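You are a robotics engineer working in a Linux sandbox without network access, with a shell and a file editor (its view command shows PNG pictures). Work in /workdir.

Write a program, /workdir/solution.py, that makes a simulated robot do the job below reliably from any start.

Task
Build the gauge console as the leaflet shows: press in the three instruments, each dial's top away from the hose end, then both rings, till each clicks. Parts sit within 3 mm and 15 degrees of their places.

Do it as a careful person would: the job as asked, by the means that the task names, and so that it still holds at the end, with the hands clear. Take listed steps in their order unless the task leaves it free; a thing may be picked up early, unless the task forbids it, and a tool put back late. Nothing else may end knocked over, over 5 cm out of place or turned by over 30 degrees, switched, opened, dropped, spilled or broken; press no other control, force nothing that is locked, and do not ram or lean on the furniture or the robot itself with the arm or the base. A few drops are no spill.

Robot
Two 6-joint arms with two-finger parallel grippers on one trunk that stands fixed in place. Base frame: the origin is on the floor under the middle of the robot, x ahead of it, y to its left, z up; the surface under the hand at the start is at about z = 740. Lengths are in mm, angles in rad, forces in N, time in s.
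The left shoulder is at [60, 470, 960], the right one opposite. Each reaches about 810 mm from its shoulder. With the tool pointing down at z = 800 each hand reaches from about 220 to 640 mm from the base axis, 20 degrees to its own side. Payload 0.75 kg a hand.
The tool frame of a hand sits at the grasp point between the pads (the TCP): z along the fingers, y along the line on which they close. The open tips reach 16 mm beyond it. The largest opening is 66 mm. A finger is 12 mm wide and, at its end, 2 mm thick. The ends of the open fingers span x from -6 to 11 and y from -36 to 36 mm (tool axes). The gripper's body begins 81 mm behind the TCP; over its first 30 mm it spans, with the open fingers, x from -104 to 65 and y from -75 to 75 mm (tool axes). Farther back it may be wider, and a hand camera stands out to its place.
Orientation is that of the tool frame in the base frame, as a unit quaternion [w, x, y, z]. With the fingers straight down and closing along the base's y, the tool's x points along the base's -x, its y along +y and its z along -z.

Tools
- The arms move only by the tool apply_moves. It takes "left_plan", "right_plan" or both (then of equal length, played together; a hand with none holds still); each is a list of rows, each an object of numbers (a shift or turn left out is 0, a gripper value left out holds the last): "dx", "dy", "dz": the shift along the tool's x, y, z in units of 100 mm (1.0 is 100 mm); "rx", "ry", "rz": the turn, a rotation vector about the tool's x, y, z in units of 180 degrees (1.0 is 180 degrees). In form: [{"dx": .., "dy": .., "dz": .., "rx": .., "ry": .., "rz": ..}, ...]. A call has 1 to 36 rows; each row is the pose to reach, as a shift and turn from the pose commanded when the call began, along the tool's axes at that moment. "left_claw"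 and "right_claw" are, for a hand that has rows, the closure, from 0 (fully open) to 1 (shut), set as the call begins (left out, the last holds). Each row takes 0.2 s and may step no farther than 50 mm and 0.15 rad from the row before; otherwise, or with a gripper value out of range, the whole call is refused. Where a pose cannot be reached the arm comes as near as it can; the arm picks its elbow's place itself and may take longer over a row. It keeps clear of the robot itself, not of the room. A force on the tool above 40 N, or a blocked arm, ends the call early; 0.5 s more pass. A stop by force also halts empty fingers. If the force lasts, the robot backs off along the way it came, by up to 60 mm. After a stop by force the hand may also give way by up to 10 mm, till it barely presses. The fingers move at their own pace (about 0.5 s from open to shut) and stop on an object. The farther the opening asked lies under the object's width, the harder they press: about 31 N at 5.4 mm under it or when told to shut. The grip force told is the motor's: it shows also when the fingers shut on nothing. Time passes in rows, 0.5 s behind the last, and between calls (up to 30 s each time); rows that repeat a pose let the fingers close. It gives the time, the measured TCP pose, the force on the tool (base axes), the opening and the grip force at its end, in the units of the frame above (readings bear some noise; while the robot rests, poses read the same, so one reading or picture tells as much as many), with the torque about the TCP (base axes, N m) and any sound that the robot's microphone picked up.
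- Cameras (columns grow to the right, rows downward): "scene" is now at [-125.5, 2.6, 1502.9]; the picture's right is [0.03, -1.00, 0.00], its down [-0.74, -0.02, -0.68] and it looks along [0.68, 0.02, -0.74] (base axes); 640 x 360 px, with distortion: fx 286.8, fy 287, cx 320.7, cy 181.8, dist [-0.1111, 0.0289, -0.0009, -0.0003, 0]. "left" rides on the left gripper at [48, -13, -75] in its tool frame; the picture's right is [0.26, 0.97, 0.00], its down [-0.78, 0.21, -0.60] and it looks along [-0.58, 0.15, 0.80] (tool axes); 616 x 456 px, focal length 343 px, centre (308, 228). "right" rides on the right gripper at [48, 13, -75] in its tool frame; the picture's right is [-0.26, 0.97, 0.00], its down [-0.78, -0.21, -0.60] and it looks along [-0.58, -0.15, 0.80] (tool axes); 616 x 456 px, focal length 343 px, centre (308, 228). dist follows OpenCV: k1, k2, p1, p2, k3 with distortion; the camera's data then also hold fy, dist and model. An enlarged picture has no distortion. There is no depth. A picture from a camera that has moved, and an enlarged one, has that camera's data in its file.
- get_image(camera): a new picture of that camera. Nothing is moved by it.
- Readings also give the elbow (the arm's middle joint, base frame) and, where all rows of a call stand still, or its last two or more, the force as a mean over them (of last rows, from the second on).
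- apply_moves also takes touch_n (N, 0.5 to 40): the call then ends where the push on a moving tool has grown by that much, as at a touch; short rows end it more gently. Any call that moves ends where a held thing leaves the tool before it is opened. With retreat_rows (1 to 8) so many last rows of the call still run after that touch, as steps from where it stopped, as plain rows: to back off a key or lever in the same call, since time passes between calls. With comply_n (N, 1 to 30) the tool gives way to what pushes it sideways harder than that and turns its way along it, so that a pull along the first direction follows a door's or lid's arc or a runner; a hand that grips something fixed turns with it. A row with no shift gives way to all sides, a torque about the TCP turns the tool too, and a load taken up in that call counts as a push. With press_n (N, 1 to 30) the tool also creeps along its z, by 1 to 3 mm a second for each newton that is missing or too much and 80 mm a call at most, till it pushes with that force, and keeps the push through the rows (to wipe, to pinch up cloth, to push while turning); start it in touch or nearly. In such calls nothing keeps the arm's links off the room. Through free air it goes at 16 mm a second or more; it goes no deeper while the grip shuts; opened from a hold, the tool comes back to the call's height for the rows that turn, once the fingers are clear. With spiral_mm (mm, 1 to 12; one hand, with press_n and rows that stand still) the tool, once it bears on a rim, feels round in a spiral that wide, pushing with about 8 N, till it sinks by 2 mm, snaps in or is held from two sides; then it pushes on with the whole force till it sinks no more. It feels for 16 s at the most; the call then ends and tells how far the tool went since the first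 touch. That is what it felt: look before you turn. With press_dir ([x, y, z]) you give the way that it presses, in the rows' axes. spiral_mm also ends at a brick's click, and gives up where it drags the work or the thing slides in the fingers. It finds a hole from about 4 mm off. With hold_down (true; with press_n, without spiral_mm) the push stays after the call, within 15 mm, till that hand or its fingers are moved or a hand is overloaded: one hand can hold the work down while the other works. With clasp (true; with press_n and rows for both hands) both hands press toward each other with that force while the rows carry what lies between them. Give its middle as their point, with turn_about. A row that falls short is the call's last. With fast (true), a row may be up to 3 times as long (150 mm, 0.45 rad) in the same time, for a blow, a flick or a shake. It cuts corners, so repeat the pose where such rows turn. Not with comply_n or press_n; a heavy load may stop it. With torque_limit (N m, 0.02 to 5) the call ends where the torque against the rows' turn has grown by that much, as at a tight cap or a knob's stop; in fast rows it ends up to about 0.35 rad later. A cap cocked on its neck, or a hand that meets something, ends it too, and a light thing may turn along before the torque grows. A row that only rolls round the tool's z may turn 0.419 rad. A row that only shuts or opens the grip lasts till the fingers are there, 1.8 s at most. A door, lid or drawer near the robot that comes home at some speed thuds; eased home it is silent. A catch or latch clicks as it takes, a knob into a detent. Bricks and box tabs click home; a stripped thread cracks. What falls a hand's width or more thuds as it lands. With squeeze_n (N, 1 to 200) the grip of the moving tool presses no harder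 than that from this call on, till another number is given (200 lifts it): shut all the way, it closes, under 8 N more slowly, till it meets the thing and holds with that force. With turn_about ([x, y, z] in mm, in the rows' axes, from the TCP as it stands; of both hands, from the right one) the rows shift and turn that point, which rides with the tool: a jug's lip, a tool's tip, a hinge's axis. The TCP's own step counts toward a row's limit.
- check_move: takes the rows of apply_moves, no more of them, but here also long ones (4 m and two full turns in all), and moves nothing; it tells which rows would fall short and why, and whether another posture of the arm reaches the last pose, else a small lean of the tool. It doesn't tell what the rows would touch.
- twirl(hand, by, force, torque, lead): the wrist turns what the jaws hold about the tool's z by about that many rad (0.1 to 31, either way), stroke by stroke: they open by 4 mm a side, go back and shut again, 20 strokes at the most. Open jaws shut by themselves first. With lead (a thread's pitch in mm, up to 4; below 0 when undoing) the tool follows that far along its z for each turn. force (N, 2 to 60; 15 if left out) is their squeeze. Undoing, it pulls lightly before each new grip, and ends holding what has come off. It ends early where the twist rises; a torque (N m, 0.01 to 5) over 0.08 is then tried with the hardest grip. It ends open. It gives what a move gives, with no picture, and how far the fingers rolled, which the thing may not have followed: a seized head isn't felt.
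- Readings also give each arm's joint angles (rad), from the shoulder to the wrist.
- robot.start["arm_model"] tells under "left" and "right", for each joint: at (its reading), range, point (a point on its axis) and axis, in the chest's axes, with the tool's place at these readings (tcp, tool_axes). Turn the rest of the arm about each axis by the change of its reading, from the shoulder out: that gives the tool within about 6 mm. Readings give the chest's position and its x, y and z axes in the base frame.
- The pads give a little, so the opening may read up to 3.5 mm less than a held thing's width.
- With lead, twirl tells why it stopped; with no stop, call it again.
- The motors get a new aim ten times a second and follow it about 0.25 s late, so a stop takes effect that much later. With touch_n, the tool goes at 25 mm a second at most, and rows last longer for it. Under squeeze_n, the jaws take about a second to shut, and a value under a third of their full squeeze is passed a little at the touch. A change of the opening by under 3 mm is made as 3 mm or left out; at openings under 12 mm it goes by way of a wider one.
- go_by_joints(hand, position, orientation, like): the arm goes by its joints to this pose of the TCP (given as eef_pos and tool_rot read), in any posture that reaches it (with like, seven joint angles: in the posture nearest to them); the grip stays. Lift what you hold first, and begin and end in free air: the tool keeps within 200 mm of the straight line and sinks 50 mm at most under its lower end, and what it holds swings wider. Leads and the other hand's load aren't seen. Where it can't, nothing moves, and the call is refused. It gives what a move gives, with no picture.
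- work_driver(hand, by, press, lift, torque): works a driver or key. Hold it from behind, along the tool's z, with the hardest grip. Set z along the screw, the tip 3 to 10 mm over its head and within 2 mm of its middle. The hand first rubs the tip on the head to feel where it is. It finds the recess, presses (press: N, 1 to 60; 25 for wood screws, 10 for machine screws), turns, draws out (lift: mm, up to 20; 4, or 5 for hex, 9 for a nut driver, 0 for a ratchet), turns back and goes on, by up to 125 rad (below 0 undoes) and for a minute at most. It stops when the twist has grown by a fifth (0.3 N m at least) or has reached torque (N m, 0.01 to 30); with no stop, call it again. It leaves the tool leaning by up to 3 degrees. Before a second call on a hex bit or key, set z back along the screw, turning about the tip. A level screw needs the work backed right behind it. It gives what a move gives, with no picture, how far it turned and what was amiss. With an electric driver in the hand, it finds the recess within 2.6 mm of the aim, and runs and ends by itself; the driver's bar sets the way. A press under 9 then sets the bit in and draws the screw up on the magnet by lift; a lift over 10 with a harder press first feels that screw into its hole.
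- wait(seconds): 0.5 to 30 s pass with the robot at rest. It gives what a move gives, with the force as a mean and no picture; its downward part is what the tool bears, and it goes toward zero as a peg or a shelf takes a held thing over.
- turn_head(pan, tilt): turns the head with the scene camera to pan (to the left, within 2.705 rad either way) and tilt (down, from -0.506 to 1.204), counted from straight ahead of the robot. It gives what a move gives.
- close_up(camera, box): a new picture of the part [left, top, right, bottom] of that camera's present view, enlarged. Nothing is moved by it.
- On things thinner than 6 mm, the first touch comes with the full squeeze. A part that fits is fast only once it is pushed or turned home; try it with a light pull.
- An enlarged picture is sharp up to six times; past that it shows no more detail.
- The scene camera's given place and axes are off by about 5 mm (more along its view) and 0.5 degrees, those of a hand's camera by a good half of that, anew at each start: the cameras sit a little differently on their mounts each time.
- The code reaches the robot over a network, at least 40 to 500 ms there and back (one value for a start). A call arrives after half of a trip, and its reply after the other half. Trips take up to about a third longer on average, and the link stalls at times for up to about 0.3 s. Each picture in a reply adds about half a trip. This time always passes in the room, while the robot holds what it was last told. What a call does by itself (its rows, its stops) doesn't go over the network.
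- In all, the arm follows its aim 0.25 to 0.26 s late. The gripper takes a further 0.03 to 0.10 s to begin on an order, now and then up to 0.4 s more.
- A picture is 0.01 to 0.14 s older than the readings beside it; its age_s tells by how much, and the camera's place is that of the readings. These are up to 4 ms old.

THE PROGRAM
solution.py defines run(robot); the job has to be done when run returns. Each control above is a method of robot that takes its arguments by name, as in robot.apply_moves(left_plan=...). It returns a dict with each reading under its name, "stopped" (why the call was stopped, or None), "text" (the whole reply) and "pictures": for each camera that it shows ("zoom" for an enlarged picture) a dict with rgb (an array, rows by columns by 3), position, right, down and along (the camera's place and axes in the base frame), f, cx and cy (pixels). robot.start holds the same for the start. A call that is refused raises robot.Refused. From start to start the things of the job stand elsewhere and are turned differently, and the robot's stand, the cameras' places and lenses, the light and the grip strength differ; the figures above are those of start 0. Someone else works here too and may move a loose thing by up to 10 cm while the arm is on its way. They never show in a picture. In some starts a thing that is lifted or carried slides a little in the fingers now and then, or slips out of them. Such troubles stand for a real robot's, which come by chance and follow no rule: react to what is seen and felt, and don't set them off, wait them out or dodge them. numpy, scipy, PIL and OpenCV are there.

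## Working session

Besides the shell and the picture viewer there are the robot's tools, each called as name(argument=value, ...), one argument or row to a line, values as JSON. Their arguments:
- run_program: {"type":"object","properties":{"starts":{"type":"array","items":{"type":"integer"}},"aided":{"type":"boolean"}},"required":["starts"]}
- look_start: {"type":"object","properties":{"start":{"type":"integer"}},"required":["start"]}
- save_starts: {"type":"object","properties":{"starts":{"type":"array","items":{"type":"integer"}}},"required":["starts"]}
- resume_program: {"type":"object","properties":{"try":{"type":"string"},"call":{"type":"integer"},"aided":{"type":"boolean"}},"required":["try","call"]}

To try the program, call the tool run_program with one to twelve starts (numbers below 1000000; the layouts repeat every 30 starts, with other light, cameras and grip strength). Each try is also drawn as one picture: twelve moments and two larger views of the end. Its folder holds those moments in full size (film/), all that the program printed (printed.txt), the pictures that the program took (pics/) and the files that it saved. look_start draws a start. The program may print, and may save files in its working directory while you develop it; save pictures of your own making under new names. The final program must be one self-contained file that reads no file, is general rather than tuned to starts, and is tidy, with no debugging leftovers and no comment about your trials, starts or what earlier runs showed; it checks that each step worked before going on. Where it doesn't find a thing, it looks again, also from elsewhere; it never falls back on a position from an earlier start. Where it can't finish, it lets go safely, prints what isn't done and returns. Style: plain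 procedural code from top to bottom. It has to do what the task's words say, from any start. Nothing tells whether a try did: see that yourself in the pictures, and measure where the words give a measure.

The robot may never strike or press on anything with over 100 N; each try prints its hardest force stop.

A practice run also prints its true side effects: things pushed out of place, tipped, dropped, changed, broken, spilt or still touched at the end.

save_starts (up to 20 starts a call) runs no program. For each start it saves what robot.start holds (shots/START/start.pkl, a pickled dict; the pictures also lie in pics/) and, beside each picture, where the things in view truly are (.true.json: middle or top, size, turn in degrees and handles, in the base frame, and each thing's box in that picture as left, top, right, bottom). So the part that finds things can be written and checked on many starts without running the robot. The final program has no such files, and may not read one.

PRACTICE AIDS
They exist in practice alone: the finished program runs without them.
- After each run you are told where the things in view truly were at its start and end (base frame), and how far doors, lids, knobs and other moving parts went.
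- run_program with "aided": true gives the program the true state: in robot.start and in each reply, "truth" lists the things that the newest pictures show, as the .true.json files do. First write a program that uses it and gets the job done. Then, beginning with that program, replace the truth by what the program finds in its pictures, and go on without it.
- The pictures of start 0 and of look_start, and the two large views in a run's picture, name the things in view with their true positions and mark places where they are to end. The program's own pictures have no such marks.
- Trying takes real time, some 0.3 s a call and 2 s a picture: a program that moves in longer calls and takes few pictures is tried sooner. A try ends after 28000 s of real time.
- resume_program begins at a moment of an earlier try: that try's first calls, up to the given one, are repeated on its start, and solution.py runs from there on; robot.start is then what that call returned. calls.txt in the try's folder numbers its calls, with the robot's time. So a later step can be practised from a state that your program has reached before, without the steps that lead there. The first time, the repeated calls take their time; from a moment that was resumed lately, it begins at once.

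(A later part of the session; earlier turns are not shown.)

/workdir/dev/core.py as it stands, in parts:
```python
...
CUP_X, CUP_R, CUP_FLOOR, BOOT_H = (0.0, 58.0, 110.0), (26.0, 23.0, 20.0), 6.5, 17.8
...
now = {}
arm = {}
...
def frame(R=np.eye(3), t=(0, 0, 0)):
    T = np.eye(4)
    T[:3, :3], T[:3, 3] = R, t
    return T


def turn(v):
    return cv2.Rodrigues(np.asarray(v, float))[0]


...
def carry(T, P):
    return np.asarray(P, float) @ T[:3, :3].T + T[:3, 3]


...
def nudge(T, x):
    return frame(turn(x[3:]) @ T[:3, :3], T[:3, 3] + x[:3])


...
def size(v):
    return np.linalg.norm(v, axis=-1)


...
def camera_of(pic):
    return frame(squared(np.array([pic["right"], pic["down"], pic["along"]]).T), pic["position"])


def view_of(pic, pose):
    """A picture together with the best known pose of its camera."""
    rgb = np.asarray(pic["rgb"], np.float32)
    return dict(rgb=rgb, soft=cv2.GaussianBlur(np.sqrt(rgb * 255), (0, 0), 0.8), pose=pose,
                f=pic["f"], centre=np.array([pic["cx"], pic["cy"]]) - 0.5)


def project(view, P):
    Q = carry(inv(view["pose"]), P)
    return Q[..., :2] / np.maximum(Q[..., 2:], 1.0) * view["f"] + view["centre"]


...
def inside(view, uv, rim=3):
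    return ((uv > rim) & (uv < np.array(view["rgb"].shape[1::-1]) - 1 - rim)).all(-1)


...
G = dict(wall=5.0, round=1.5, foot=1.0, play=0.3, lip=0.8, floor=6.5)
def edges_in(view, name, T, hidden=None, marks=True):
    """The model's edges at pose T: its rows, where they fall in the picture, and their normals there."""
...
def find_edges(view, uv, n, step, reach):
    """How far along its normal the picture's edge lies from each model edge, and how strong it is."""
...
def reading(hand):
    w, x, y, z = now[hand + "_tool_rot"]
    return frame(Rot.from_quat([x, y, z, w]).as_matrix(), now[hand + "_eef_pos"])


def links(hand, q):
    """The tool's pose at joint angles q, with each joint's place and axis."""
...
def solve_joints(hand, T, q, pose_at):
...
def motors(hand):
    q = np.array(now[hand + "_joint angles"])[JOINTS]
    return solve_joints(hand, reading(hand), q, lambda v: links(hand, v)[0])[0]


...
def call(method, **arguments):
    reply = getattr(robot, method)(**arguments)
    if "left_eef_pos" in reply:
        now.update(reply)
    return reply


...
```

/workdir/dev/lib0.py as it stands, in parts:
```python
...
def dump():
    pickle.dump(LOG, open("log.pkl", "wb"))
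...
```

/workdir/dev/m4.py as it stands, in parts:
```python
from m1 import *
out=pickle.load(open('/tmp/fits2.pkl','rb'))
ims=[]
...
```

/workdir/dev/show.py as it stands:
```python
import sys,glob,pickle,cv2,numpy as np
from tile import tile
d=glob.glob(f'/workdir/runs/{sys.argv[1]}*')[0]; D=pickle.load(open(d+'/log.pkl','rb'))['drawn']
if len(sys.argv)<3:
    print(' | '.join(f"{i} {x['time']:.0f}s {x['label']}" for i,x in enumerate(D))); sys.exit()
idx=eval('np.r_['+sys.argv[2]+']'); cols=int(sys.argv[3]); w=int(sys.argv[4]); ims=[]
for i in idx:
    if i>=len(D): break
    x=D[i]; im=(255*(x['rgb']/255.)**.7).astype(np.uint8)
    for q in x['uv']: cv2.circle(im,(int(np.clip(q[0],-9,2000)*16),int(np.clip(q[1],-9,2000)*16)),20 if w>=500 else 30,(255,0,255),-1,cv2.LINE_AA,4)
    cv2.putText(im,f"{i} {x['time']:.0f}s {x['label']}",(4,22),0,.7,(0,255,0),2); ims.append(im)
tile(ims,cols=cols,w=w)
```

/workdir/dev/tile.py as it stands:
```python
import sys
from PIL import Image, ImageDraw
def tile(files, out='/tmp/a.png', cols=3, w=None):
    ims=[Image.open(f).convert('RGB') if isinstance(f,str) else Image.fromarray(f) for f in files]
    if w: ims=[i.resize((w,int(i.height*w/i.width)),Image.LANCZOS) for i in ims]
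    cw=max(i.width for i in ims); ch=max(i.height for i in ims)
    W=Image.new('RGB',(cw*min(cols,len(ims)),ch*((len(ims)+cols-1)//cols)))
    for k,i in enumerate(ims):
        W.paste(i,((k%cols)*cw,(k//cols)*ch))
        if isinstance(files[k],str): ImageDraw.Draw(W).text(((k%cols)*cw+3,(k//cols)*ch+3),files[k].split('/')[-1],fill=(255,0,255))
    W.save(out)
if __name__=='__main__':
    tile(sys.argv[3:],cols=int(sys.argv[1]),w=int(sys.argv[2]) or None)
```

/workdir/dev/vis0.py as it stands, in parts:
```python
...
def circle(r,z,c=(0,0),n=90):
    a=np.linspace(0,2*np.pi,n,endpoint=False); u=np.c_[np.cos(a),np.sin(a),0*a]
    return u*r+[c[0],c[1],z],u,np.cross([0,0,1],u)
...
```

```bash
cd /workdir; d=$(ls -d runs/* | tail -1); echo $d; cat $d/dbg.txt | cut -c1-190; cd dev; python3 show.py $(basename $d) 0:12 4 460
```

```text
runs/007_start1
   5.7 left [471.64  80.28 918.33] (array([ 0.76,  0.7 ,  0.99, -0.01,  1.31,  0.05]), np.float64(0.5199913028860956))
   8.4    ! apply_moves None [] {'left_mean force': [-2.87, 2.74, -0.56], 'right_mean force': [1.97, 0.8, 0.01]}
   8.4    ! close_up None [] {'1.25 times; it has an f, cx and cy of its own': ''}
   8.4 sight left 0.58 was off [11.01  6.84 -2.94  7.58 -4.26 -4.57] worst 0.48
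   8.4 left [464.62  30.02 873.42] (array([ 0.97,  0.78,  1.07, -0.49,  1.01,  0.84]), np.float64(0.445827463018))
  13.1    ! apply_moves None [] {'left_mean force': [-2.32, 3.09, 0.49], 'right_mean force': [1.33, 0.71, 0.73]}
  13.1    ! close_up None [] {'1.47 times; it has an f, cx and cy of its own': ''}
  13.1 sight left 0.58 was off [-2.83  0.99  0.13 -0.07  0.44 -0.12] worst 0.61
  13.1 left [531.61 115.91 868.31] (array([ 0.61,  0.73,  1.17,  0.2 ,  0.94, -0.83]), np.float64(0.48955442952891093))
  16.4    ! apply_moves None [] {'left_mean force': [-3.74, 2.47, 0.08], 'right_mean force': [0.98, 0.12, 0.13]}
  16.4    ! close_up None [] {'1.43 times; it has an f, cx and cy of its own': ''}
  16.4 sight left 0.59 was off [-0.93  1.15  1.58  0.69  0.06  0.01] worst 1.32
  16.4 left [519.71  67.54 847.29] (array([ 0.77,  0.71,  1.33, -0.16,  0.53,  0.01]), np.float64(0.4329792353419438))
  18.9    ! apply_moves None [] {'left_mean force': [2.24, -1.8, -0.29], 'right_mean force': [0.9, 0.36, 0.11]}
  18.9    ! close_up None [] {'1.32 times; it has an f, cx and cy of its own': ''}
  18.9 sight left 0.54 was off [-0.3   0.33  1.41  0.17 -0.05 -0.04] worst 1.18
  18.9 left [-2.32 -0.5  -0.48  8.08 -1.13  1.34  0.28  0.14 -0.68] [-3.02 10.55 -2.69  3.33 -0.41  1.12]
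  21.9 right [474.2  -43.56 919.87] (array([ 0.8 ,  0.85,  0.71, -0.01,  1.44,  0.05]), np.float64(0.3717221614402836))
  25.1    ! apply_moves None [] {'left_mean force': [2.49, -1.36, -0.07], 'right_mean force': [-3.6, -3.02, -0.21]}
  25.1    ! close_up None [] {'1.24 times; it has an f, cx and cy of its own': ''}
  25.1 sight right 0.75 was off [-3.57  1.27 -7.36  1.31  0.23  2.14] worst 0.30
  25.1 right [529.67 -85.32 874.33] (array([ 0.58,  0.73,  1.17,  0.37,  0.89, -0.87]), np.float64(0.4909812817566076))
  30.0    ! apply_moves None [] {'left_mean force': [1.9, -1.08, -0.21], 'right_mean force': [3.46, 2.2, -0.64]}
  30.0    ! close_up None [] {'1.46 times; it has an f, cx and cy of its own': ''}
  30.0 sight right 0.57 was off [-4.14  9.11  0.09 -0.87 -0.23  0.4 ] worst 2.22
  30.0 right [476.24   5.87 866.48] (array([ 0.94,  0.85,  0.97, -0.32,  0.99,  0.79]), np.float64(0.375954290058506))
  33.3    ! apply_moves None [] {'left_mean force': [1.6, -0.35, -0.43], 'right_mean force': [-2.85, -4.05, 0.38]}
  33.3    ! close_up None [] {'1.46 times; it has an f, cx and cy of its own': ''}
  33.3 sight right 0.58 was off [ 0.84 -2.58  2.19 -1.26  1.08  0.26] worst 3.37
  33.3 right [525.09 -28.5  846.3 ] (array([ 0.76,  0.76,  1.25,  0.  ,  0.53, -0.03]), np.float64(0.4299908989261937))
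  35.8    ! apply_moves None [] {'left_mean force': [1.66, -0.98, -0.51], 'right_mean force': [3.37, 3.08, -1.38]}
  35.8    ! close_up None [] {'1.32 times; it has an f, cx and cy of its own': ''}
  35.8 sight right 0.59 was off [ 1.47  0.58 -2.26 -0.33  0.6   0.5 ] worst 3.49
  35.8 right [ 0.49 -0.03 -0.09 -0.85  0.06  2.79  0.01 -0.09 -0.13] [ 5.26  0.76  1.81  2.86  2.35 -3.37]
  42.6 go [ 0.98  3.82  2.62  0.55 -0.26  0.06] [-4.7, 3.6, 1.1]
  43.6 go [ 0.02 -0.11 -0.09  0.08  0.34  0.05] [-3.8, 3.7, 1.0]
  44.5 go [ 0.31 -0.83  0.57 -0.03 -0.04  0.04] [-2.2, 2.5, 1.0]
  45.6 go [ 0.36 -0.93  0.66 -0.1  -0.03 -0.08] [-1.7, 2.6, 2.0]
  45.6    ! close_up None [] {'1.00 times; it has an f, cx and cy of its own': ''}
  45.6 model vs cam [ 1.19  0.06  1.52  0.74  1.25 -0.43]
  46.5    ! close_up None [] {'1.00 times; it has an f, cx and cy of its own': ''}
  46.5 rad 1.50 read [ 1.    0.08 -0.63] [ 0.13  0.05 -0.11] cam-read [-0.18  0.33 -1.87] [ 0.06 -1.95  0.77] [-5.2, 4.7, 0.7]
  47.4    ! close_up None [] {'1.00 times; it has an f, cx and cy of its own': ''}
  47.4 rad 1.50 read [ 2.43  0.09 -0.61] [ 0.11  0.04 -0.17] cam-read [ 0.28  1.06 -1.6 ] [-0.3  -1.52  0.06] [-4.5, 5.2, 0.1]
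  48.3    ! close_up None [] {'1.00 times; it has an f, cx and cy of its own': ''}
  48.3 rad 1.50 read [ 3.59 -0.13 -0.65] [ 0.1  -0.06 -0.09] cam-read [-0.1   0.46 -2.12] [-0.06 -1.9   0.59] [-4.7, 5.0, -0.1]
  49.2    ! close_up None [] {'1.00 times; it has an f, cx and cy of its own': ''}
  49.2 rad 1.50 read [ 5.09 -0.19 -1.13] [ 0.09 -0.07 -0.15] cam-read [ 0.13  0.1  -1.92] [ 0.1  -1.68  0.74] [-4.6, 5.0, 0.6]
  50.2    ! close_up None [] {'1.00 times; it has an f, cx and cy of its own': ''}
  50.2 rad 1.50 read [ 7.35 -0.74 -0.81] [ 0.03  0.02 -0.29] cam-read [-0.08  0.69 -1.68] [ 0.04 -1.83  0.58] [-5.7, 5.1, 0.0]
  51.1    ! close_up None [] {'1.00 times; it has an f, cx and cy of its own': ''}
  51.1 rad -1.50 read [ 5.9  -0.58 -4.11] [-0.05  0.26 -0.22] cam-read [ 0.29  1.22 -1.64] [-0.34 -1.56 -0.02] [2.6, -3.0, 0.4]
  52.0    ! close_up None [] {'1.00 times; it has an f, cx and cy of its own': ''}
  52.0 rad -1.50 read [ 5.21 -0.37 -5.82] [-0.04  0.27 -0.16] cam-read [ 0.27  0.3  -2.  ] [ 0.1  -1.79  0.82] [2.6, -2.4, 0.0]
  52.9    ! close_up None [] {'1.00 times; it has an f, cx and cy of its own': ''}
  52.9 rad -1.50 read [  2.06  -0.24 -12.73] [-0.03  0.94  0.01] cam-read [ 0.47  0.1  -1.89] [ 0.22 -1.88  0.97] [3.7, -2.9, -1.9]
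  53.8    ! close_up None [] {'1.00 times; it has an f, cx and cy of its own': ''}
  53.8 rad -1.50 read [ -1.55   0.07 -20.07] [-0.01  1.44  0.09] cam-read [ 0.57 -0.23 -1.52] [ 0.26 -1.56  0.91] [5.8, -5.4, -2.3]
  54.7    ! close_up None [] {'1.00 times; it has an f, cx and cy of its own': ''}
  54.7 rad -1.50 read [ -2.92  -0.76 -20.12] [-0.06  1.35 -0.23] cam-read [ 0.36 -0.27 -0.51] [-0.17 -0.79  0.97] [4.8, -5.5, -1.3]
  55.6    ! close_up None [] {'1.00 times; it has an f, cx and cy of its own': ''}
  55.6 rad -1.50 read [ -4.02  -1.01 -21.09] [ 0.01  1.5  -0.19] cam-read [ 0.52 -0.1  -1.51] [ 0.25 -1.53  0.83] [6.2, -5.6, -2.1]
  56.5    ! close_up None [] {'1.00 times; it has an f, cx and cy of its own': ''}
  56.5 rad -1.50 read [ -5.85  -0.63 -20.24] [-0.1   1.38 -0.3 ] cam-read [ 0.36 -0.22 -1.48] [ 0.18 -1.57  0.85] [5.6, -5.1, -1.6]
  57.4    ! close_up None [] {'1.00 times; it has an f, cx and cy of its own': ''}
  57.4 rad -1.50 read [ -7.65  -0.42 -20.95] [-0.04  1.46 -0.07] cam-read [ 0.42 -0.28 -1.54] [ 0.22 -1.53  0.71] [5.5, -5.0, -1.9]
  58.3    ! close_up None [] {'1.00 times; it has an f, cx and cy of its own': ''}
  58.3 rad 1.50 read [ -6.7   -0.4  -18.78] [-0.02  1.25  0.03] cam-read [ 0.57 -0.24 -1.39] [ 0.1  -1.47  0.61] [-1.8, 1.2, -1.1]
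  59.2    ! close_up None [] {'1.00 times; it has an f, cx and cy of its own': ''}
  59.2 rad 1.50 read [ -4.83  -0.93 -15.41] [-0.09  1.07 -0.11] cam-read [-0.06 -0.8  -0.02] [ 0.67 -0.29  0.54] [-2.1, 1.7, -0.1]
  60.1    ! close_up None [] {'1.00 times; it has an f, cx and cy of its own': ''}
  60.1 rad 1.50 read [-2.23 -0.96 -9.94] [-0.09  0.67 -0.24] cam-read [ 0.   -0.78  0.07] [ 0.5  -0.35  0.6 ] [-2.9, 2.1, -0.2]
  61.0    ! close_up None [] {'1.00 times; it has an f, cx and cy of its own': ''}
  61.0 tan 1.50 read [-1.36 -1.33 -7.74] [-0.05  0.54 -0.31] cam-read [ 0.13 -0.63 -0.29] [ 0.48 -0.35  0.67] [-3.9, 3.4, -0.9]
  61.9    ! close_up None [] {'1.00 times; it has an f, cx and cy of its own': ''}
  61.9 tan 1.50 read [-1.3  -0.76 -7.53] [-0.05  0.53 -0.31] cam-read [ 0.33  0.01 -1.96] [ 0.15 -1.68  0.86] [-1.6, 1.6, 0.4]
  62.8    ! close_up None [] {'1.00 times; it has an f, cx and cy of its own': ''}
  62.8 tan 1.50 read [-1.16  0.88 -7.29] [-0.    0.41 -0.28] cam-read [ 0.13  0.25 -2.08] [-0.11 -1.78  0.67] [0.6, -1.5, -0.5]
  63.7    ! close_up None [] {'1.00 times; it has an f, cx and cy of its own': ''}
  63.7 tan 1.50 read [-1.04  2.36 -7.27] [-0.13  0.44 -0.33] cam-read [-0.27 -0.29 -0.19] [ 0.18 -0.4   0.39] [0.5, -0.1, -0.8]
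  64.7    ! close_up None [] {'1.00 times; it has an f, cx and cy of its own': ''}
  64.7 tan 1.50 read [-1.03  4.15 -7.26] [-0.15  0.35 -0.16] cam-read [ 0.86  0.96 -1.36] [-0.64 -0.91  0.79] [-1.9, 1.2, 0.6]
  65.6    ! close_up None [] {'1.00 times; it has an f, cx and cy of its own': ''}
  65.6 tan -1.50 read [-1.03  4.15 -7.16] [-0.15  0.35 -0.16] cam-read [ 0.12  0.22 -2.03] [ 0.05 -1.76  0.67] [-2.1, 1.3, 0.1]
  66.5    ! close_up None [] {'1.00 times; it has an f, cx and cy of its own': ''}
  66.5 tan -1.50 read [-0.88  4.26 -7.05] [-0.15  0.35 -0.16] cam-read [ 0.01  0.06 -1.95] [ 0.13 -1.74  0.76] [-1.2, 0.7, -0.1]
  67.5    ! close_up None [] {'1.00 times; it has an f, cx and cy of its own': ''}
  67.5 tan -1.50 read [-0.68  3.36 -7.18] [-0.16  0.36 -0.18] cam-read [-0.01  0.18 -1.85] [ 0.01 -1.79  0.77] [-1.2, 0.9, 0.3]
  68.4    ! close_up None [] {'1.00 times; it has an f, cx and cy of its own': ''}
  68.4 tan -1.50 read [-0.95  1.44 -7.14] [-0.16  0.39 -0.18] cam-read [ 0.36  0.21 -1.75] [ 0.26 -1.66  0.7 ] [1.9, -1.7, 0.4]
  69.3    ! close_up None [] {'1.00 times; it has an f, cx and cy of its own': ''}
  69.3 tan -1.50 read [-1.    0.45 -6.98] [-0.1   0.27 -0.18] cam-read [ 0.42  0.   -1.93] [ 0.13 -1.57  0.74] [1.0, -0.9, -0.9]
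  70.2    ! close_up None [] {'1.00 times; it has an f, cx and cy of its own': ''}
  70.2 tan -1.50 read [-0.98 -1.52 -7.03] [-0.11  0.29 -0.19] cam-read [ 0.44 -0.18 -1.8 ] [ 0.14 -1.58  0.8 ] [-1.8, 1.9, 0.8]
  71.1    ! close_up None [] {'1.00 times; it has an f, cx and cy of its own': ''}
  71.1 tan -1.50 read [-0.85 -2.35 -6.86] [-0.12  0.3  -0.21] cam-read [ 0.39 -0.06 -2.  ] [ 0.17 -1.72  0.85] [-2.0, 2.8, 1.0]
  72.0    ! close_up None [] {'1.00 times; it has an f, cx and cy of its own': ''}
  72.0 tan -1.50 read [-0.7  -4.73 -6.87] [-0.23  0.29 -0.25] cam-read [ 1.36  0.17 -0.67] [-0.04 -0.4   0.7 ] [-2.8, 3.1, 0.1]
  73.0    ! close_up None [] {'1.00 times; it has an f, cx and cy of its own': ''}
  73.0 tan 1.50 read [-0.74 -5.15 -6.9 ] [-0.13  0.44 -0.36] cam-read [ 0.43  0.12 -1.69] [ 0.26 -1.66  0.86] [-1.3, 1.6, -0.3]
  73.9    ! close_up None [] {'1.00 times; it has an f, cx and cy of its own': ''}
  73.9 tan 1.50 read [-0.66 -3.63 -6.96] [-0.13  0.42 -0.35] cam-read [ 0.32 -0.01 -1.49] [ 0.26 -1.61  0.77] [-1.0, 1.4, 0.8]
  74.8    ! close_up None [] {'1.00 times; it has an f, cx and cy of its own': ''}
  74.8 tan 1.50 read [-0.67 -2.32 -6.72] [-0.12  0.4  -0.35] cam-read [ 0.39  0.12 -1.8 ] [ 0.34 -1.69  0.91] [-1.0, 0.7, -0.3]
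  75.8    ! close_up None [] {'1.00 times; it has an f, cx and cy of its own': ''}
  75.8 up 1.50 read [-0.6  -2.41 -6.7 ] [-0.08  0.41 -0.45] cam-read [ 0.4   0.11 -1.65] [ 0.33 -1.57  0.92] [-1.4, -0.1, -1.3]
  76.7    ! close_up None [] {'1.00 times; it has an f, cx and cy of its own': ''}
  76.7 up 1.50 read [-0.89 -2.35 -6.82] [-0.12  0.4  -0.34] cam-read [ 0.33  0.19 -1.66] [ 0.24 -1.53  0.76] [-1.7, 0.0, -1.0]
  77.6    ! close_up None [] {'1.00 times; it has an f, cx and cy of its own': ''}
  77.6 up 1.50 read [-1.2  -2.28 -6.99] [-0.12  0.51 -0.45] cam-read [ 0.29  0.3  -1.56] [ 0.07 -1.54  0.79] [1.2, -1.4, -0.8]
  78.5    ! close_up None [] {'1.00 times; it has an f, cx and cy of its own': ''}
  78.5 up 1.50 read [-1.94 -1.99 -7.42] [-0.11  0.79 -0.42] cam-read [ 0.34 -0.89  0.04] [ 0.68 -0.1   0.32] [-1.3, 1.2, -1.2]
  79.4    ! close_up None [] {'1.00 times; it has an f, cx and cy of its own': ''}
  79.4 up 1.50 read [-2.16 -2.01 -7.37] [-0.05  0.93 -0.42] cam-read [ 0.15 -0.42 -0.03] [ 0.24 -0.38  0.51] [0.3, -1.4, -0.9]
  80.4    ! close_up None [] {'1.00 times; it has an f, cx and cy of its own': ''}
  80.4 up -1.50 read [-2.16 -2.02 -7.07] [-0.05  0.93 -0.43] cam-read [ 0.54  0.05 -1.69] [ 0.24 -1.54  0.8 ] [0.1, -1.5, -0.6]
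  81.3    ! close_up None [] {'1.00 times; it has an f, cx and cy of its own': ''}
  81.3 up -1.50 read [-2.01 -1.91 -6.86] [-0.05  0.93 -0.44] cam-read [ 0.27  0.04 -1.82] [ 0.15 -1.74  0.92] [0.9, -0.8, -0.3]
  82.2    ! close_up None [] {'1.00 times; it has an f, cx and cy of its own': ''}
  82.2 up -1.50 read [-1.57 -1.89 -6.41] [-0.12  0.78 -0.45] cam-read [ 0.28 -0.14 -1.22] [ 0.29 -1.21  0.76] [0.2, -0.5, 0.4]
  83.2    ! close_up None [] {'1.00 times; it has an f, cx and cy of its own': ''}
  83.2 up -1.50 read [-1.03 -1.93 -5.67] [-0.12  0.5  -0.47] cam-read [ 0.31  0.22 -1.96] [ 0.18 -1.74  0.9 ] [1.4, -1.1, 0.1]
  84.1    ! close_up None [] {'1.00 times; it has an f, cx and cy of its own': ''}
  84.1 up -1.50 read [-0.64 -1.87 -5.41] [-0.08  0.3  -0.33] cam-read [ 0.5   0.05 -1.94] [ 0.28 -1.59  0.75] [0.8, -1.0, 0.2]
  85.0    ! close_up None [] {'1.00 times; it has an f, cx and cy of its own': ''}
  85.0 up -1.50 read [ 0.11 -1.58 -4.92] [-0.09  0.12 -0.49] cam-read [ 0.77 -0.55  0.75] [ 0.47  0.67 -0.39] [2.9, -2.0, 0.2]
  86.0    ! close_up None [] {'1.00 times; it has an f, cx and cy of its own': ''}
  86.0 up -1.50 read [ 0.08 -1.62 -5.08] [ 0.01  0.16 -0.46] cam-read [ 0.1   0.32 -1.86] [-0.01 -1.78  0.74] [-0.9, 0.4, 0.5]
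  87.1    ! close_up None [] {'1.00 times; it has an f, cx and cy of its own': ''}
  87.1 up -1.50 read [ 0.23 -1.52 -5.06] [-0.09  0.01 -0.36] cam-read [ 0.3   0.11 -1.92] [ 0.18 -1.68  0.83] [-1.6, 0.6, 0.5]
  88.0    ! close_up None [] {'1.00 times; it has an f, cx and cy of its own': ''}
  88.0 up 1.50 read [ 0.23 -1.52 -5.16] [-0.09  0.01 -0.36] cam-read [ 0.29  0.12 -1.99] [ 0.22 -1.76  0.81] [-1.2, 1.7, 1.0]
  88.9    ! close_up None [] {'1.00 times; it has an f, cx and cy of its own': ''}
  88.9 up 1.50 read [ 0.16 -1.43 -5.25] [-0.09  0.01 -0.35] cam-read [ 0.35  0.22 -1.86] [ 0.11 -1.68  0.76] [2.0, -1.5, -0.1]
  89.8    ! close_up None [] {'1.00 times; it has an f, cx and cy of its own': ''}
  89.8 up 1.50 read [ 0.04 -1.47 -5.44] [-0.12  0.11 -0.38] cam-read [ 0.27  0.15 -1.85] [ 0.24 -1.64  0.81] [-1.0, 1.6, 0.2]
  93.5    ! wait None [] {'left_mean force': [-1.07, 1.08, 0.05], 'right_mean force': [0.39, 0.24, -0.11]}
  93.5    ! close_up None [] {'1.00 times; it has an f, cx and cy of its own': ''}
  93.5 wait read [ 0.05 -1.33 -5.34] [-0.12  0.11 -0.38] cam-read [ 0.21  0.27 -2.03] [ 0.12 -1.8   0.75] [-1.3, 0.8, -0.2]
  97.3    ! wait None [] {'left_mean force': [-0.74, 0.85, -0.04], 'right_mean force': [0.42, 0.15, -0.19]}
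  97.3    ! close_up None [] {'1.00 times; it has an f, cx and cy of its own': ''}
  97.3 wait read [ 0.13 -1.27 -5.33] [-0.13  0.11 -0.38] cam-read [ 0.49  1.   -1.59] [-0.31 -1.32  0.2 ] [-0.6, 0.2, 0.8]
 101.0    ! wait None [] {'left_mean force': [-0.59, 0.6, -0.18], 'right_mean force': [0.26, 0.02, -0.18]}
 101.0    ! close_up None [] {'1.00 times; it has an f, cx and cy of its own': ''}
 101.0 wait read [ 0.07 -1.19 -5.33] [-0.12  0.11 -0.38] cam-read [ 0.27  0.03 -1.88] [ 0.24 -1.59  0.8 ] [-0.1, 0.7, -0.3]
 101.0 cpu 11.42
```

```bash
cd /workdir/dev; cp /tmp/a.png /tmp/b.png; cat > p_cmd.py <<'EOF'
import pickle,types,core,sys,glob
from core import *
import matplotlib; matplotlib.use('Agg'); import matplotlib.pyplot as plt
D=pickle.load(open(glob.glob(f'../runs/{sys.argv[1]}*')[0]+'/log.pkl','rb')); arm.update(D['arm']); h='left'
st=pickle.load(open('../shots/1/start.pkl','rb')); now.update(st)
C=reading(h); qc=motors(h); rec=[]
for m,a,r in D['log']:
    if 'left_eef_pos' not in r: continue
    now.update(r)
    if h+'_plan' in a:
        w=a[h+'_plan'][-1]; C=C@frame(turn(np.pi*np.array([w['rx'],w['ry'],w['rz']])),100*np.array([w['dx'],w['dy'],w['dz']]))
    q=motors(h); qc=solve_joints(h,C,q,lambda v:links(h,v)[0])[0]; rec.append(np.r_[r['time'],q,qc])
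rec=np.array(rec); k=rec[:,0]>42
f,ax=plt.subplots(2,3,figsize=(16,7))
for j in range(6):
    a=ax.flat[j]; a.plot(rec[k,0],1e3*rec[k,1+j],'.-'); a.plot(rec[k,0],1e3*rec[k,7+j],'.-'); a.set_title(f'j{j}'); a.grid()
plt.tight_layout(); plt.savefig('/tmp/a.png',dpi=85)
np.set_printoptions(precision=1,suppress=True); print(1e3*(rec[~k,7:]-rec[~k,1:7])[:8])
EOF
python3 p_cmd.py 007
```

```text
Traceback (most recent call last):
  File "/workdir/dev/p_cmd.py", line 3, in <module>
    import matplotlib; matplotlib.use('Agg'); import matplotlib.pyplot as plt
    ^^^^^^^^^^^^^^^^^
ModuleNotFoundError: No module named 'matplotlib'
```

View /tmp/b.png

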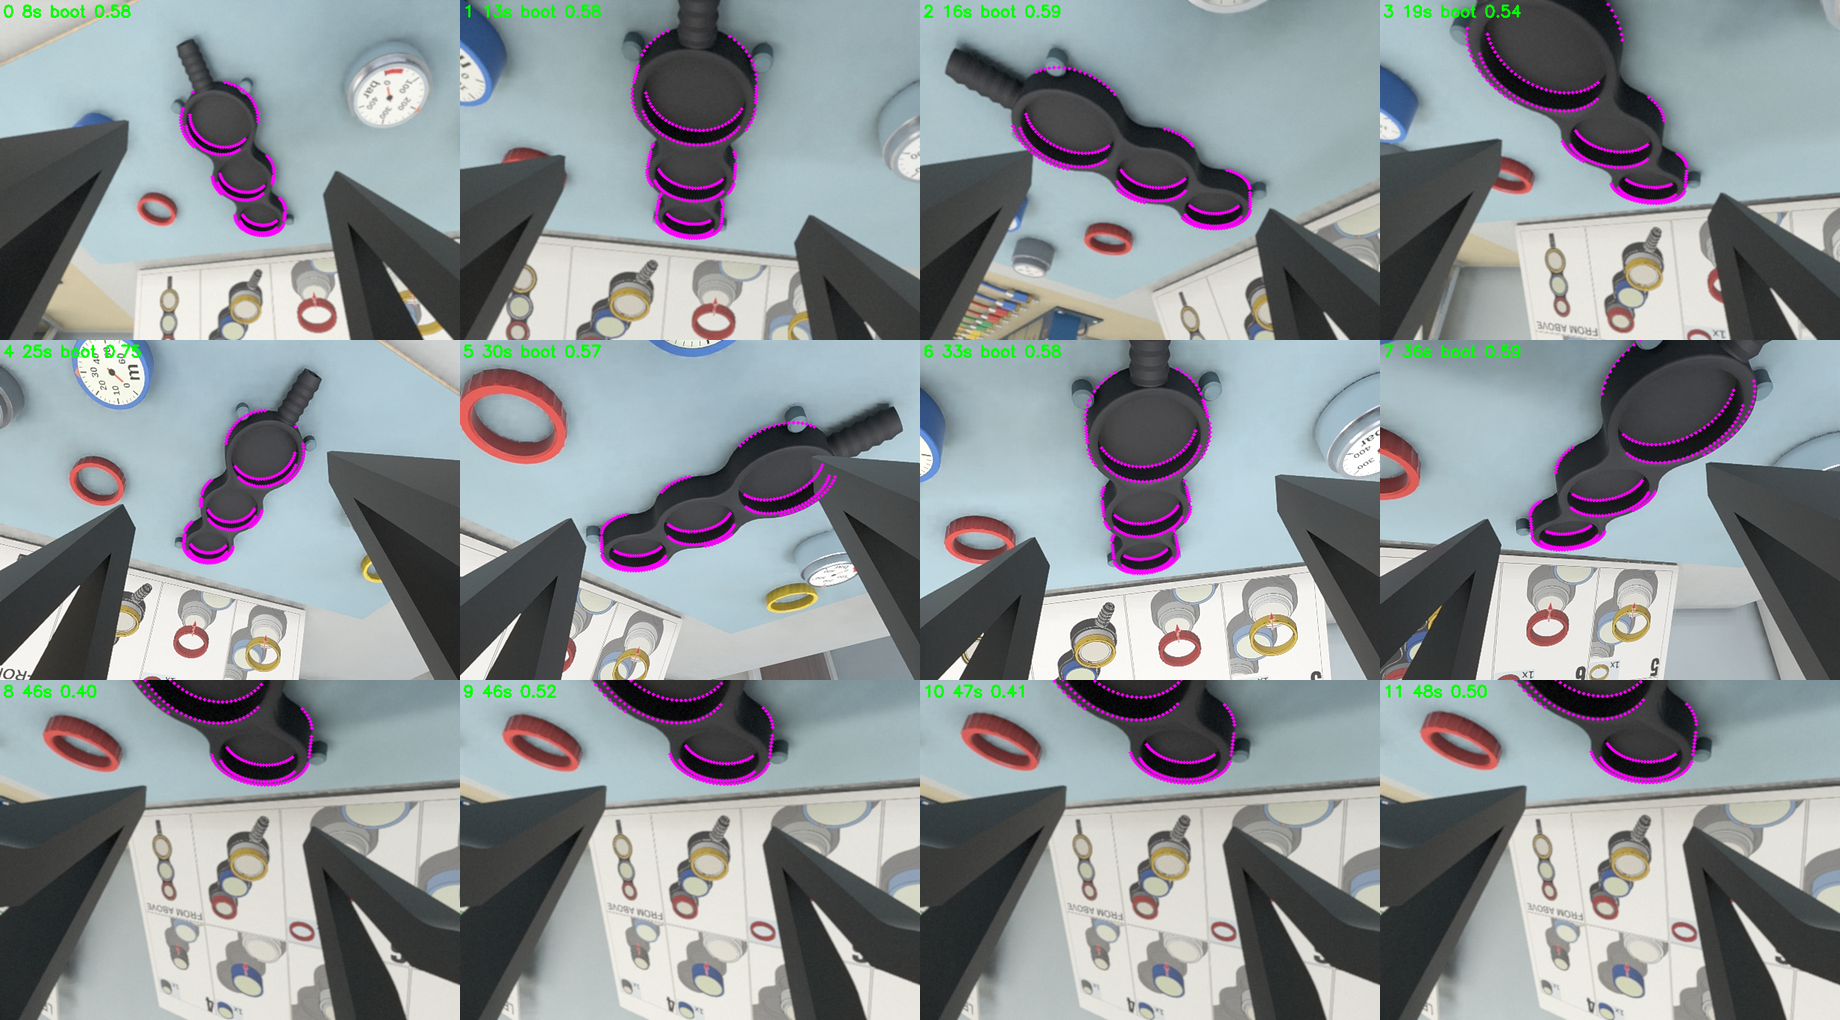

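```bash
cd /workdir/dev; cat > plot.py <<'EOF'
import cv2,numpy as np
from tile import tile
COL=[(220,0,0),(0,0,220),(0,160,0),(200,120,0),(160,0,160),(0,160,160)]
def panel(series,title='',W=520,H=300,lines=True):
    im=np.full((H,W,3),255,np.uint8); X=np.concatenate([s[0] for s in series]); Y=np.concatenate([s[1] for s in series])
    x0,x1,y0,y1=X.min(),X.max()+1e-9,Y.min(),Y.max()+1e-9
    f=lambda x,y:(int(45+(x-x0)/(x1-x0)*(W-55)),int(H-22-(y-y0)/(y1-y0)*(H-44)))
    for v in np.linspace(y0,y1,6): cv2.line(im,f(x0,v),f(x1,v),(220,220,220)); cv2.putText(im,'%.4g'%round(v,2),(0,f(x0,v)[1]+4),0,.36,(0,0,0))
    for v in np.linspace(x0,x1,6): cv2.putText(im,'%.4g'%round(v,2),(f(v,y0)[0]-18,H-5),0,.36,(0,0,0))
    for s,c in zip(series,COL):
        P=[f(a,b) for a,b in zip(*s)]
        if lines: cv2.polylines(im,[np.array(P)],False,c,1,cv2.LINE_AA)
        for p in P: cv2.circle(im,p,2,c,-1)
    cv2.putText(im,title,(50,14),0,.5,(0,0,0)); return im
EOF
sed -i '/matplotlib/d; /^f,ax/,/^plt.tight/d' p_cmd.py; cat >> p_cmd.py <<'EOF'
from plot import *
tile([panel([(rec[k,0],1e3*rec[k,1+j]),(rec[k,0],1e3*rec[k,7+j])],f'j{j} red meas, blue cmd') for j in range(6)])
EOF
python3 p_cmd.py 007
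cat > bundle.py <<'EOF'
import pickle,glob,core
from core import *
np.set_printoptions(precision=2,suppress=True,linewidth=200)
def mkview(x): 
    rgb=x['rgb'].astype(np.float32); return dict(rgb=rgb,soft=cv2.GaussianBlur(np.sqrt(rgb*255),(0,0),.8),pose=x['pose'],f=x['f'],centre=x['centre'])
def drawn(run): return pickle.load(open(glob.glob(f'/workdir/runs/{run}*')[0]+'/log.pkl','rb'))['drawn']
def bundle(name,views,get,set_,keys,reaches=(1.2,1,.8,.6,.5,.4,.4)):
    for rm in reaches:
        n=len(keys); N=n+6*len(views); H=np.zeros((N,N)); g=np.zeros(N); tot=[]
        H[:n,:n]+=np.eye(n)*4
        for i,v in enumerate(views):
            view,T=v; E,uv,nn=edges_in(view,name,T); px=view['f']/size(T[:3,3]-view['pose'][:3,3]); reach=max(2,rm*px)
            d,s=find_edges(view,uv,nn,E[:,9:],reach); J=np.zeros((len(d),N))
            for j,k in enumerate(keys):
                for e in (1e-4,-1e-4,1e-6):
                    o=get(k); set_(k,o+e); u2=edges_in(view,name,T)[1]; set_(k,o)
                    if len(u2)==len(uv): break
                J[:,j]=((u2-uv)*nn).sum(1)/e
            for j,x in enumerate(np.diag([.01]*3+[.0005]*3)): J[:,n+6*i+j]=((project(view,carry(nudge(T,x),E[:,:3]))-uv)*nn).sum(1)/x.sum()
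            w=np.clip((s-1.5)/6,0,1)/(1+(d/reach/.4)**2)**2/(.4*reach)**2; H+=J.T*w@J; g+=J.T*w@d
            H[n+6*i:n+6*i+6,n+6*i:n+6*i+6]+=np.diag(1/np.square([30,30,30,.1,.1,.1])); ok=inside(view,uv); tot.append(np.mean(((abs(d)<.5*reach)&(s>2.7))[ok]))
        x=np.linalg.solve(H,g)
        for j,k in enumerate(keys): set_(k,get(k)+x[j])
        for i,v in enumerate(views): v[1]=nudge(v[1],x[n+6*i:][:6])
    print({k:round(float(get(k)),2) for k in keys},np.round(tot,2))
if __name__=='__main__':
    D=drawn('007')[:8]; views=[[mkview(x),x['T']] for x in D]
    for name,p,rd,T0,T in pickle.load(open('/tmp/fits2.pkl','rb')):
        if name=='boot':
            C=camera_of(p); T=T.copy(); T[:3,3]=C[:3,3]+(T[:3,3]-C[:3,3])*110/113.63; views.append([view_of(p,C),T])
    core.CUP_X=list(core.CUP_X); core.CUP_R=list(core.CUP_R)
    def get(k): return G[k] if k in G else core.BOOT_H if k=='H' else core.CUP_X[int(k[1])] if k[0]=='x' else core.CUP_R[int(k[1])]
    def set_(k,v):
        if k in G: G[k]=v
        elif k=='H': core.BOOT_H=v
        elif k[0]=='x': core.CUP_X[int(k[1])]=v
        else: core.CUP_R[int(k[1])]=v
    for it in range(2): bundle('boot',views,get,set_,list(G)+['H','x1','r0','r2'])
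    pickle.dump([(v[0],v[1]) for v in views],open('/tmp/bootviews.pkl','wb'))
EOF
python3 bundle.py
```

```text
[[ -0.    0.5  -0.8  -0.    0.2  -0. ]
 [ -3.1  -4.8   0.4  -5.3  -2.5  -0.5]
 [ -2.6  -3.9  -1.5  -7.6  -1.2   3. ]
 [ -2.4   2.9  -6.6  -5.5  -4.1  -2.1]
 [ -2.3   4.1  -5.1  -5.7   1.4   1.8]
 [ -2.    5.6  -8.2  -1.    2.3  -4.4]
 [  2.2 -11.8   6.5 -18.7  -4.   19.5]
 [  1.3 -11.8   1.8 -10.9  13.1   6. ]]
{'wall': 5.24, 'round': -0.7, 'foot': 1.5, 'play': 0.33, 'lip': 0.08, 'floor': 6.13, 'H': 16.81, 'x1': 58.06, 'r0': 26.08, 'r2': 19.95} [0.67 0.71 0.73 0.74 0.94 0.86 0.91 0.92 0.9  0.75 0.89 0.59 0.73 0.75 0.84 0.75 0.8  0.86 0.88 0.94 0.97 0.91 0.91]
{'wall': 5.23, 'round': -0.72, 'foot': 1.45, 'play': 0.33, 'lip': 0.08, 'floor': 6.07, 'H': 16.76, 'x1': 58.06, 'r0': 26.08, 'r2': 19.95} [0.63 0.73 0.78 0.74 0.93 0.87 0.92 0.93 0.9  0.71 0.9  0.58 0.76 0.73 0.85 0.76 0.74 0.88 0.92 0.93 0.96 0.92 0.91]
```

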